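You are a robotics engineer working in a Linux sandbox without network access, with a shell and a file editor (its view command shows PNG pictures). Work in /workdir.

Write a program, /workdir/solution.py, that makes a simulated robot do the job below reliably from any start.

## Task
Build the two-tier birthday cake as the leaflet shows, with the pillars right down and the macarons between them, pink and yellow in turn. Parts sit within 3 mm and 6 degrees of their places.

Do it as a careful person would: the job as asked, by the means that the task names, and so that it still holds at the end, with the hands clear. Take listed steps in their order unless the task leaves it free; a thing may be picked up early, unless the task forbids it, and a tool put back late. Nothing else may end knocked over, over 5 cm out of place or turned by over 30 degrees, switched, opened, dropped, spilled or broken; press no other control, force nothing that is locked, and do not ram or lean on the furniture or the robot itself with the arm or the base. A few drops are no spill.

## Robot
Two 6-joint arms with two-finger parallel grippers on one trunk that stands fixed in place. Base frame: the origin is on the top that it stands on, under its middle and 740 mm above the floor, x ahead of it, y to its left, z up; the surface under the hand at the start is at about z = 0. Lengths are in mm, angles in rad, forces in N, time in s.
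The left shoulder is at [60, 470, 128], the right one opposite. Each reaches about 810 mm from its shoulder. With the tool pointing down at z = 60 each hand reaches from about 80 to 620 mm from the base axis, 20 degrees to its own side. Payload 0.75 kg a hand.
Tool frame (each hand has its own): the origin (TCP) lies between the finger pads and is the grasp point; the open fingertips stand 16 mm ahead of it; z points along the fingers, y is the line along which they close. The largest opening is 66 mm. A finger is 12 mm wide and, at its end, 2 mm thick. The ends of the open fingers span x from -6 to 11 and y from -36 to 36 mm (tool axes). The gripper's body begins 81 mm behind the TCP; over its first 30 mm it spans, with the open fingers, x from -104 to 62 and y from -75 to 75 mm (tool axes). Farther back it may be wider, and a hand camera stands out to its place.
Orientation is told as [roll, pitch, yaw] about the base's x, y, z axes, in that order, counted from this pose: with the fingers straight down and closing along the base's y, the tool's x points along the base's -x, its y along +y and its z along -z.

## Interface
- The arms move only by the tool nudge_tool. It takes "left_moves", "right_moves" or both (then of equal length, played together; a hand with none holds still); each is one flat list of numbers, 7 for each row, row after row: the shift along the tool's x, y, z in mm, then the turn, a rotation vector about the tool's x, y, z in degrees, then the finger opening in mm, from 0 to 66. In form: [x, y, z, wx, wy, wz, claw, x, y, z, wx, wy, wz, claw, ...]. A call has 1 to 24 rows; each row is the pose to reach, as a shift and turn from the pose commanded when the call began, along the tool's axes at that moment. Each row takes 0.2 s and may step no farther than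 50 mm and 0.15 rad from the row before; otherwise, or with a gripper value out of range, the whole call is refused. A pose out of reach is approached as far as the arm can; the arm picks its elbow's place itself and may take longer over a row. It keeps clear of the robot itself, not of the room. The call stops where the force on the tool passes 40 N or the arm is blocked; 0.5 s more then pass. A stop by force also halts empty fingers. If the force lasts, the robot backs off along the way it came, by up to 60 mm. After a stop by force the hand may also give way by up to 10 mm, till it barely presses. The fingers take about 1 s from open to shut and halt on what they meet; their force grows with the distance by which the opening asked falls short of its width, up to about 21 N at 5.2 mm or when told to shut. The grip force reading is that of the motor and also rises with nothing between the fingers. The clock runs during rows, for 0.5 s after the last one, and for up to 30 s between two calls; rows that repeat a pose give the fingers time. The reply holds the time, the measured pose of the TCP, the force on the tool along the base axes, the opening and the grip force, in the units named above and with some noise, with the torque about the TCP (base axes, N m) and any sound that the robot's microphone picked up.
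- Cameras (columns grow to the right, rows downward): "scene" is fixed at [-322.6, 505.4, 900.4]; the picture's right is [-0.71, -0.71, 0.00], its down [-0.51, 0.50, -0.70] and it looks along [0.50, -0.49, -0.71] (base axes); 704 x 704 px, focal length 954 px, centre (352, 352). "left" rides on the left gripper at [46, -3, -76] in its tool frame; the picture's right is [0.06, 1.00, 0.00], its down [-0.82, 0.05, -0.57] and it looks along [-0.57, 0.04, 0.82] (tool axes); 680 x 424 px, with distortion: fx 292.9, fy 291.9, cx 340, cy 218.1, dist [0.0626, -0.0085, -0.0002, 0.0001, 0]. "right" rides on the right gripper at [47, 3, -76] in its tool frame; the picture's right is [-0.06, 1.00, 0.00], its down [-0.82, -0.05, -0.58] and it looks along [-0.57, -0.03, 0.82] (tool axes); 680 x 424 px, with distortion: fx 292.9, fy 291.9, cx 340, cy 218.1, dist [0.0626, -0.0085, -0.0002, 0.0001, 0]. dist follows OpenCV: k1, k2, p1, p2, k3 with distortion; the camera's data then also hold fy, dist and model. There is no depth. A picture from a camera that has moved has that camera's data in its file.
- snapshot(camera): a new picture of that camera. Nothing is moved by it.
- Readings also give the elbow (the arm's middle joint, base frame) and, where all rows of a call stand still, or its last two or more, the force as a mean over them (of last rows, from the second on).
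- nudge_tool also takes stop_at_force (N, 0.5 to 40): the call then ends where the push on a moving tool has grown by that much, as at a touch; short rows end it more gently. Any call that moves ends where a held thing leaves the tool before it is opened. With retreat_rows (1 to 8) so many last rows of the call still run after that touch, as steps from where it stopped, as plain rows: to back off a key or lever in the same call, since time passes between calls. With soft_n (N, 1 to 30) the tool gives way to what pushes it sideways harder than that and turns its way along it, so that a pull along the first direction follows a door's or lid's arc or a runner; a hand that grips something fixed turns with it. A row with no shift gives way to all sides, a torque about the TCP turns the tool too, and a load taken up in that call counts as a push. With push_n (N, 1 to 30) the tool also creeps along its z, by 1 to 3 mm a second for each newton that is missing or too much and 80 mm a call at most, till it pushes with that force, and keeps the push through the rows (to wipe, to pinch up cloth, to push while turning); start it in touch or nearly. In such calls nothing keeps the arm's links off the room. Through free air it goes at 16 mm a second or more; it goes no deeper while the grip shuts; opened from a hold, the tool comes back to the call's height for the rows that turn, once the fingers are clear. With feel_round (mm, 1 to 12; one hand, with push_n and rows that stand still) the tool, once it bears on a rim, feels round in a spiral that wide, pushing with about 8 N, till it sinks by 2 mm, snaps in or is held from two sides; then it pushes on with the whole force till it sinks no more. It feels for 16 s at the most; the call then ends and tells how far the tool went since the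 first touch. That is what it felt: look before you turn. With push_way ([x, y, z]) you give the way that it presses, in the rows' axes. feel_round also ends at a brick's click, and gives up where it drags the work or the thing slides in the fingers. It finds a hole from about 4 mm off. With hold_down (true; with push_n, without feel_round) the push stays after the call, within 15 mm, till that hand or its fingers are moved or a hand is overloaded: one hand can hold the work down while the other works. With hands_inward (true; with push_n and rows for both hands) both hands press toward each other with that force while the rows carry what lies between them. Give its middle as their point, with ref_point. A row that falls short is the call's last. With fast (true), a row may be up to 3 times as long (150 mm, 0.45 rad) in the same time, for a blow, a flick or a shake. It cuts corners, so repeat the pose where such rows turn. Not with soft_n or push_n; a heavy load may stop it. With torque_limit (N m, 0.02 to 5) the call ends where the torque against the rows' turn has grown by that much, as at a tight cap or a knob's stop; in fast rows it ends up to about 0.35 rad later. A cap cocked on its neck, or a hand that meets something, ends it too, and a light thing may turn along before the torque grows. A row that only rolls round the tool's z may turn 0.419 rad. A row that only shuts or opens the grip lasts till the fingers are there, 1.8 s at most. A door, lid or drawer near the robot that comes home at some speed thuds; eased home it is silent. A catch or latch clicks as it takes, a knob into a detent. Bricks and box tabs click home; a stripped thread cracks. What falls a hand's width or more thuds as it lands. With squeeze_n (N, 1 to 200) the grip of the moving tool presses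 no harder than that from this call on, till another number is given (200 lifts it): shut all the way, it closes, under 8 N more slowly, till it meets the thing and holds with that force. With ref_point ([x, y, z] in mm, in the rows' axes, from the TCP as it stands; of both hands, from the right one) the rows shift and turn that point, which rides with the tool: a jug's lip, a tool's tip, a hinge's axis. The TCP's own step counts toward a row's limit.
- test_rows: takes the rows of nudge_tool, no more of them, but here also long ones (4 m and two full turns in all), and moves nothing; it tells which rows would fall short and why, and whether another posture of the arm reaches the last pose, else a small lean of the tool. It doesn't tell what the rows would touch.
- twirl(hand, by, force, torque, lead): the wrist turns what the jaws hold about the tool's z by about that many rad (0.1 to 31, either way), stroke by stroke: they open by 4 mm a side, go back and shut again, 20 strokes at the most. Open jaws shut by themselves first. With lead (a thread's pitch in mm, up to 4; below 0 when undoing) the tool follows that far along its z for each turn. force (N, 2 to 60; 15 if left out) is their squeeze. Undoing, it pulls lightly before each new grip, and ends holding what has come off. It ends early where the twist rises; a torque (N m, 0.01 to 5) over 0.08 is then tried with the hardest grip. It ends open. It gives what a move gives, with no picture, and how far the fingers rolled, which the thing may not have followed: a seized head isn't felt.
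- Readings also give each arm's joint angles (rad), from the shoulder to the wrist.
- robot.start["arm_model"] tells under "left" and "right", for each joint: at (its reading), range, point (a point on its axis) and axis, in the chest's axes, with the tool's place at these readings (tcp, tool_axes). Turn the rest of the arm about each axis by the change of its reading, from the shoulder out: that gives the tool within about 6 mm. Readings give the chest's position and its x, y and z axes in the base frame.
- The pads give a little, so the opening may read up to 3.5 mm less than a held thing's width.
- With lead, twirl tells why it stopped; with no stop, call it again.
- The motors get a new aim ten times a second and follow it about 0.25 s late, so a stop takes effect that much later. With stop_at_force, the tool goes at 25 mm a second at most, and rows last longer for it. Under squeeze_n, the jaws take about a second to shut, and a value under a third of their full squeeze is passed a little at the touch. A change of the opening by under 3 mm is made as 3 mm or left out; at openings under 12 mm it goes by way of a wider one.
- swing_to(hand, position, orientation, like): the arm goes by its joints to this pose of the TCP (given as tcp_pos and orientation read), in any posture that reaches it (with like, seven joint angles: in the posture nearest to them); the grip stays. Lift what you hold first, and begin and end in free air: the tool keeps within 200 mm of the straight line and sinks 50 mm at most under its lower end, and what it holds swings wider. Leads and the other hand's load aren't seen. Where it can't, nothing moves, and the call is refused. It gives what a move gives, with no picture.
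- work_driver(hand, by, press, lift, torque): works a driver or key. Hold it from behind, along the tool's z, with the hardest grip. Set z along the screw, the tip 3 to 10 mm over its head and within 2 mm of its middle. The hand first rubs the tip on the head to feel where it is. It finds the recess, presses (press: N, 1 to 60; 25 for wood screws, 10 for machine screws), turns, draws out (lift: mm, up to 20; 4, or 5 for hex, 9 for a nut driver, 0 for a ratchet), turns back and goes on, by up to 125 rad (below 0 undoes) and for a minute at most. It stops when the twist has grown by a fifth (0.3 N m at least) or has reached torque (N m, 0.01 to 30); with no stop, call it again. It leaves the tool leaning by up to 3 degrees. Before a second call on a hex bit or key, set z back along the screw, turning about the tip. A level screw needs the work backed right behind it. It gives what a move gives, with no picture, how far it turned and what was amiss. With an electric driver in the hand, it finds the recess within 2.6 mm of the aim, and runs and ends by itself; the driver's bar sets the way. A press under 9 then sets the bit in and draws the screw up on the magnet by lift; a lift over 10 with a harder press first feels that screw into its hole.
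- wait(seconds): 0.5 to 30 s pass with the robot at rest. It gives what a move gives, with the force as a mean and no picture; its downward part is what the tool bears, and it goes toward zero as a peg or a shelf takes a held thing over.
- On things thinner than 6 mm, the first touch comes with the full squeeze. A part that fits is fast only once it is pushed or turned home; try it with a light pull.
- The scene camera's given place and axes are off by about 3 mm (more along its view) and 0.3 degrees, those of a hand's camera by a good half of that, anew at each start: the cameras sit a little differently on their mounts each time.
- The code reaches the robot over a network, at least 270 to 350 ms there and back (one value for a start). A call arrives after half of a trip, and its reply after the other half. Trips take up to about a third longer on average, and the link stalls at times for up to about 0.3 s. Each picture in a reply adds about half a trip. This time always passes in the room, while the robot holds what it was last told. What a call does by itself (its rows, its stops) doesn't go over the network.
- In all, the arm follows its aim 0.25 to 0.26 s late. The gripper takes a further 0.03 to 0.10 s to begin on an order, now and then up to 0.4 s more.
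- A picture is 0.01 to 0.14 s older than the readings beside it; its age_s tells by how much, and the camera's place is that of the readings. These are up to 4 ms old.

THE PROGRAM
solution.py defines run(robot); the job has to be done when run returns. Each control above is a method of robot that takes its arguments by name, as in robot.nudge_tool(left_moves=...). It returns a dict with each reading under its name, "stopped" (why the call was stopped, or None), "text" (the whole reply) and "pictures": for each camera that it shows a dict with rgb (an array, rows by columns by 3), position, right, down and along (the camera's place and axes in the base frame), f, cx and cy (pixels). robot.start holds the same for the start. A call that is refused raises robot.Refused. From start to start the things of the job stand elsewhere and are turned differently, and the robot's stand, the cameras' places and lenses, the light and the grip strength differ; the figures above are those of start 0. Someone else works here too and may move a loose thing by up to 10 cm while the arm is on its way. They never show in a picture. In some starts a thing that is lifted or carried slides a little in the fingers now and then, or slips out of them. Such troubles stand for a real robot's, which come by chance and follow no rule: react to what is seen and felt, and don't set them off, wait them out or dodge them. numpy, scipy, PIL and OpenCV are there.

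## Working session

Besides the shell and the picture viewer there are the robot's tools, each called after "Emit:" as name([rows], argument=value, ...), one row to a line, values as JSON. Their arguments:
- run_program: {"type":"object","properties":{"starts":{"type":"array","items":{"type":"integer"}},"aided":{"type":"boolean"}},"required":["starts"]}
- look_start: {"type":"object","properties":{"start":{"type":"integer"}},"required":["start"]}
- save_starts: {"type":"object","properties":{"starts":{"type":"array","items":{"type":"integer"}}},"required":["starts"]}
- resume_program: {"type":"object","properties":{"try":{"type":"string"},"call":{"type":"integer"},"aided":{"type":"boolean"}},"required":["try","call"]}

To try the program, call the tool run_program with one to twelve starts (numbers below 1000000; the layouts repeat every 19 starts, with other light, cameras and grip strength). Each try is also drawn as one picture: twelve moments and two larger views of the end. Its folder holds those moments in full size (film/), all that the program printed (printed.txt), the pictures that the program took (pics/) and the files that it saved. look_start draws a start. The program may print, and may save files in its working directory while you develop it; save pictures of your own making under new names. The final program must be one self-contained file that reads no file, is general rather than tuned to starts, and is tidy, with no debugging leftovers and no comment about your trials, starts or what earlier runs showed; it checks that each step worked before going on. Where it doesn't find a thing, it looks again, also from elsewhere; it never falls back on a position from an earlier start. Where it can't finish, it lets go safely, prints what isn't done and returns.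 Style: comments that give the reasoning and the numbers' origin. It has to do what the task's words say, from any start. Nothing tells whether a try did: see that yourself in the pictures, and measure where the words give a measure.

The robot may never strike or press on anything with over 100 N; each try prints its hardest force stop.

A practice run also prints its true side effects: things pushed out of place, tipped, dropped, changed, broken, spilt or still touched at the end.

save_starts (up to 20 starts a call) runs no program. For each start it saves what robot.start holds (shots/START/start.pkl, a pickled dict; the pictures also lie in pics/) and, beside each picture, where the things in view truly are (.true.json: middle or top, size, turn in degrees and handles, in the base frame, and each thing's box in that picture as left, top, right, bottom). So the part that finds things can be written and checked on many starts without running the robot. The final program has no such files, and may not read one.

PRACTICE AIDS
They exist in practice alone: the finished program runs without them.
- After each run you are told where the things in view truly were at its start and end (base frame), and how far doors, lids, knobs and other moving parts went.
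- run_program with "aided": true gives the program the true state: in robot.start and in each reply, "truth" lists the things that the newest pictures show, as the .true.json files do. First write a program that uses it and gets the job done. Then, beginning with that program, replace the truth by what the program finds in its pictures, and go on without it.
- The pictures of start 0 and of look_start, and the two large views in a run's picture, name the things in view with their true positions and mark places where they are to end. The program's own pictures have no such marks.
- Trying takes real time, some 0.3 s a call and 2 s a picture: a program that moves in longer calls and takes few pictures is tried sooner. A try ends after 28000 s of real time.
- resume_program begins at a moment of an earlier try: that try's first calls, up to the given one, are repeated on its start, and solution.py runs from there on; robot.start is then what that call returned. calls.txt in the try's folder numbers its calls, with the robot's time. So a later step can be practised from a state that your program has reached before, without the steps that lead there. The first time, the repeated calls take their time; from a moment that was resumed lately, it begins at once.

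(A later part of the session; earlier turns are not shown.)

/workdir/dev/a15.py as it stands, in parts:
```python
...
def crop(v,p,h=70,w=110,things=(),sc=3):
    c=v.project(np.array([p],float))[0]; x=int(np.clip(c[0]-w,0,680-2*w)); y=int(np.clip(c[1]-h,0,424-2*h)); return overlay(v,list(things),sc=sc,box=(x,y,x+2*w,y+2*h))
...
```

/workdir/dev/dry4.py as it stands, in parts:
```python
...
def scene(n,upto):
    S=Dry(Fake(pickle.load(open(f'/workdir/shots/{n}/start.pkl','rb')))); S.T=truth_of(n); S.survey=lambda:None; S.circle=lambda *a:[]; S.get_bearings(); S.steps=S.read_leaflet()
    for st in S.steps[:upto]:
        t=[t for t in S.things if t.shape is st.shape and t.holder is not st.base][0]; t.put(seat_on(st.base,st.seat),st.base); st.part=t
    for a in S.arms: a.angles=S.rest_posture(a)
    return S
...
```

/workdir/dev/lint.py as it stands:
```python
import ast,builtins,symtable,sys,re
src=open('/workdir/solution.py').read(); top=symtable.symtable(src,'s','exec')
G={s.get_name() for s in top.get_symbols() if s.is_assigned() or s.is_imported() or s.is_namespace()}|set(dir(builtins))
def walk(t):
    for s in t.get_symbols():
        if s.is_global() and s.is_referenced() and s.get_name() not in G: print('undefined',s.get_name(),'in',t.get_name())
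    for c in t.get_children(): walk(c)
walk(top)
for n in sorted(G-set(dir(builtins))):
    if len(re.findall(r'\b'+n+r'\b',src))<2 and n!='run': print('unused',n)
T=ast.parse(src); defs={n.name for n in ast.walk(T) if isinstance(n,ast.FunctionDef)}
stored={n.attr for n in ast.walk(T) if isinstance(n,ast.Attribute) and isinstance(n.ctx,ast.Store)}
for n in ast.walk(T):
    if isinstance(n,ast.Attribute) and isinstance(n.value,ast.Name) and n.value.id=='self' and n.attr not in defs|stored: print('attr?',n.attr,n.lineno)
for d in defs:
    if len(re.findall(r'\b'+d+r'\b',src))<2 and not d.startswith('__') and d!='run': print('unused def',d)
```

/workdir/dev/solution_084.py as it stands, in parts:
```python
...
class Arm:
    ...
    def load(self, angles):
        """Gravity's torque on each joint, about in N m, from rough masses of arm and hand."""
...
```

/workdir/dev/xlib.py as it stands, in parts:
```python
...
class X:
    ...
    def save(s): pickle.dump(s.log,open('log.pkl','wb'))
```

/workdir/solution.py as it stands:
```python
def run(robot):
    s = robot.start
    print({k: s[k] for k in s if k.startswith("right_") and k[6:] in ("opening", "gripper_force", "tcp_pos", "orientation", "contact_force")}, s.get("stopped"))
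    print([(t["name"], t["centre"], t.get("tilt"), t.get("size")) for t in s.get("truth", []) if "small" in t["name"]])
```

```bash
cd /workdir; sed -n 1900,2020p dev/solution_084.py
```

```text
    # Setting down

    def lay_aside(self, arm):
        """Lowers a part onto a free spot of the work top, so that it does not fall when let go."""
        if arm.keeps_level:
            return self.put_back(arm)
        thing, side, room, spots = arm.held, np.sign(arm.shoulder[1]), self.room(), []
        load = np.vstack([moved(thing.local, thing_balls(thing.shape)), hand_balls(thing.shape.width + PLAY)])
        for spin, lean in itertools.product(np.radians(range(-180, 180, 45)), np.radians((0, 25, 50, -25))):
            low = pose(axes=tool_axes(spin, lean))
            low = shifted(low, UP * (1 - (moved(low, load)[:, 2] - load[:, 3]).min()))
            for x, y in itertools.product(range(120, 421, 30), range(80, 411, 30)):
                tool = shifted(low, [x, side * y, 0])
                # The farther its middle is from other things and the lower, the less harm it does if it topples.
                middle = apply(tool @ thing.local, UP * thing.shape.long / 2)
                spots.append((min(room.distances(middle[None]).min(), 130) - middle[2], tool))
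        found = NONE
        for merit, tool in sorted(spots, key=lambda spot: -spot[0]):
            if merit > found[0] + ENOUGH_GAP / 2:
                fits = ease(arm, room, [(raised(tool), 40), (shifted(tool, 50 * UP), 40), (backed(tool, STAND_OFF), 40)])
                found = best([found, (merit + fits - ENOUGH_GAP, tool)])
        if found is NONE:
            raise Trouble(f"there is no place to lay the {thing.shape.name} aside")
        self.travel(arm, shifted(found[1], 50 * UP))
        self.move(arm, found[1], step=5.0)
        self.let_go(arm)

    def set_down(self, arm, base, seat):
        """Puts the held part into its seat, which is a pose in the frame of the base."""
        thing = arm.held
        shape = thing.shape
        if shape is TIER:
            frame = nearest(spun(shape, seat_on(base, seat)), thing.frame())
        else:
            frame = best_setting(arm, self.room(), shape, seat_on(base, seat), inverse(thing.local))[1]
        seat = seat @ inverse(seat_on(base, seat)) @ frame

        def tool_at(rise):
            return shifted(seat_on(base, seat), UP * rise) @ inverse(thing.local)

        def miss():
            # The rods that are in the base help to tell where it is. They themselves stay as they were measured.
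            marks = [rod.doubt([0.7, 0.7, 0.3, 0.01, 0.01, 0]) for rod in self.riders(base) if rod.shape in RODS]
            tally = self.gauge(arm, eyes, [on_top(base, 2.0, 0.005), *marks])
            for rod in marks:
                rod.error.value[:] = 0
            if best_agreement(tally, base) < BORNE_OUT:
                raise Trouble(f"the {base.shape.name} is not where it was")
            return mismatch(thing, thing.frame(), seat_on(base, seat))

        if shape is TIER:
            self.rest(self.other(arm), priority=False)
            self.carry(arm, *high_way(arm.tool, tool_at(shape.spike + HOVER), self.droop))
            self.carry(arm, tool_at(shape.spike + HOVER))
        else:
            # The large cake may have been moved; that is seen from above all that stands on it.
            if base is self.cake and self.try_travel(arm, tool_at(shape.spike + LOOK_OFF)):
                tally = self.match([self.look(arm, arm)], [on_top(base, 3.0, 0.005)], (12, 7, 4, 2))
                base.error.value[:] = 0
                if agreement(tally, base, BORNE_OUT) < 0.2:
                    raise Trouble("the large cake is not where it was")
            self.travel(arm, tool_at(shape.spike + HOVER))
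        rim = apply(frame, UP * shape.spike)
        if shape in RODS:
            targets = rim + np.outer([2, 7, 12, 22, 30], UP)
        else:
            targets = rim + (ring(60, 25, 8) if shape is TIER else ring(18, 12, 12))
        tools = [tool_at(shape.spike + 3), tool_at(0), backed(tool_at(0), STAND_OFF)]
        eyes = self.watch(arm, tools, targets, WIDE_VIEW if shape is TIER else NEAR_VIEW)
        miss()
        # Each small move ends a little differently, so what is not good enough is tried again.
        misses = 0
        for attempt in range(8):
            if misses > 2:
                raise Trouble(f"the {shape.name} does not go into its place")
            over = tool_at(shape.spike + (3.5 if shape.spike else 2.5))
            self.move(arm, over, step=6.0)
            self.settle(arm, over, thing.local[:3, 3], tries=3)
            sideways, rise, angle = miss()
            tip = length((thing.place - seat_on(base, seat)[:3, 3])[:2]) if shape.spike else sideways
            if tip > 0.9 + 0.15 * attempt or angle > 2.0 + 0.2 * attempt:
                continue
            # The cake is never pressed: parts are let go just over their seat, and settle by their weight.
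            if self.lower(arm, tool_at) if shape.spike else rise < 4.5:
                if shape is not TIER or miss()[1] < 3.5:
                    break
            if shape.spike:       # it was held up, so it is not quite where it was thought to be
                arm.hold, misses = (thing.local, AS_SLIPPED), misses + 1
        else:
            raise Trouble(f"the {shape.name} could not be aimed at its place")
        self.let_go(arm, base)
        thing.put(nearest(spun(shape, seat_on(base, seat)), base.frame()), base, 0.02 * (shape is TIER))
        self.check_seats([self.look(eye) for eye in eyes], base, [thing])

    def lower(self, arm, tool_at):
        """Goes down in stages, short ones at first. The arm gives about 1 mm for each newton, so it lags
        where the part is held up, well before that dents the cake; then it goes back."""
        spike = arm.held.shape.spike
        for rise in [spike - way for way in (5, 9, 13, 28, 43) if way < spike - 2] + [1.0]:
            free = self.move(arm, tool_at(rise), step=4.0)
            if not free or arm.tool[2, 3] - tool_at(rise)[2, 3] > 4.0:
                self.move(arm, tool_at(spike + 6), step=5.0)
                return False
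        return True

    def check_seats(self, views, base, things):
        """Measures how parts sit in their base. One that is not there is no longer known."""
        for thing in things:
            thing.doubt([2, 2, 2, 0.04, 0.04, 0.06 * (thing.shape.spin > 15)], pivot=UP * thing.shape.spike)
        tally = self.measure(views, [on_top(base, 1.5, 0.005), *things])
        for thing in things:
            if best_agreement(tally, thing, BORNE_OUT) < 0.3:
                raise Trouble(f"a {thing.shape.name} is not where it was put")


# ------------------------------------------------------------------------------------------------
# The job
# ------------------------------------------------------------------------------------------------

SETBACKS = 14
```

```bash
cd /workdir && cp dev/solution_084.py solution.py && cmp solution.py runs/086_start174/solution.py && cmp solution.py runs/084_start162/solution.py && echo identical && python3 dev/lint.py; grep -c "dbg\|truth\|open(" solution.py; python3 -c "import solution; print(solution.run)"; cat runs/086_start*/printed.txt | sort | uniq -c; python3 - <<'E'
from PIL import Image, ImageDraw
import glob, json, numpy as np
C={174:(328,19),175:(368,6),176:(223,12),177:(364,-35),178:(243,63),179:(310,0),180:(350,57),192:(292,-92),211:(292,-92),230:(292,-92),5003:(364,-35),70021:(364,-35)}
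sheet=Image.new('RGB',(4*380,3*440))
for i,(k,c) in enumerate(C.items()):
    f=sorted(glob.glob(f'runs/086_start{k}/film/*.png'))[-1]
    im=Image.open(f).convert('RGB').crop((120,0,520,400))
    j=json.load(open(sorted(glob.glob(f'runs/086_start{k}/pics/*scene.json'))[0]))
    p=np.array([c[0],c[1],120.])-np.array(j['position'])
    z=p@np.array(j['along']); s=400/704
    u=(j['cx']+j['f']*(p@np.array(j['right']))/z)*s; v=(j['cy']+j['f']*(p@np.array(j['down']))/z)*s
    w=135*s*j['f']/z; h=w*440/380
    t=im.crop((int(u-w),int(v-h),int(u+w),int(v+h))).resize((380,440),Image.LANCZOS)
    ImageDraw.Draw(t).text((5,5),str(k),fill=(255,255,0))
    sheet.paste(t,((i%4)*380,(i//4)*440))
sheet.save('dev/ends086.png')
E
```

```text
identical
0
<function run at 0x7f7c08dc8f40>
      2 Setback: the pink macaron is not where it was
     12 The cake is built.
```

View /workdir/dev/ends086.png

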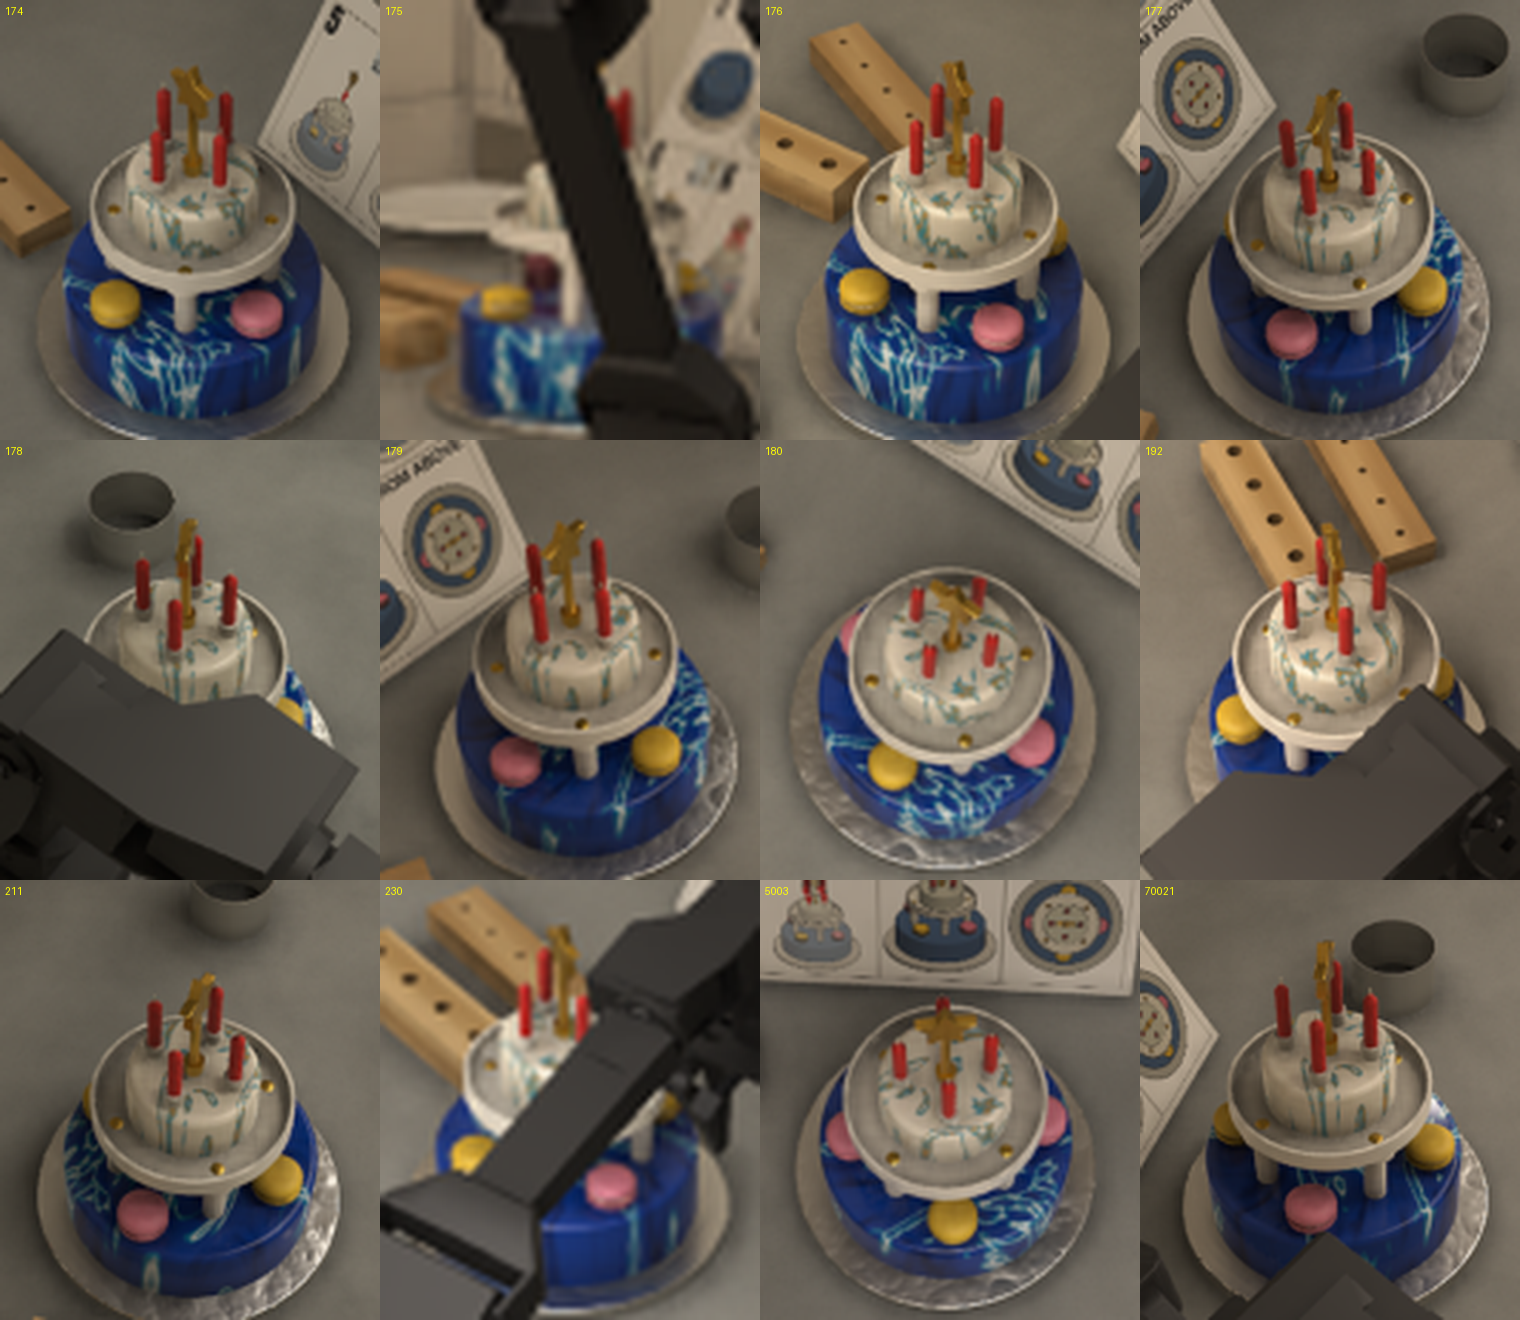

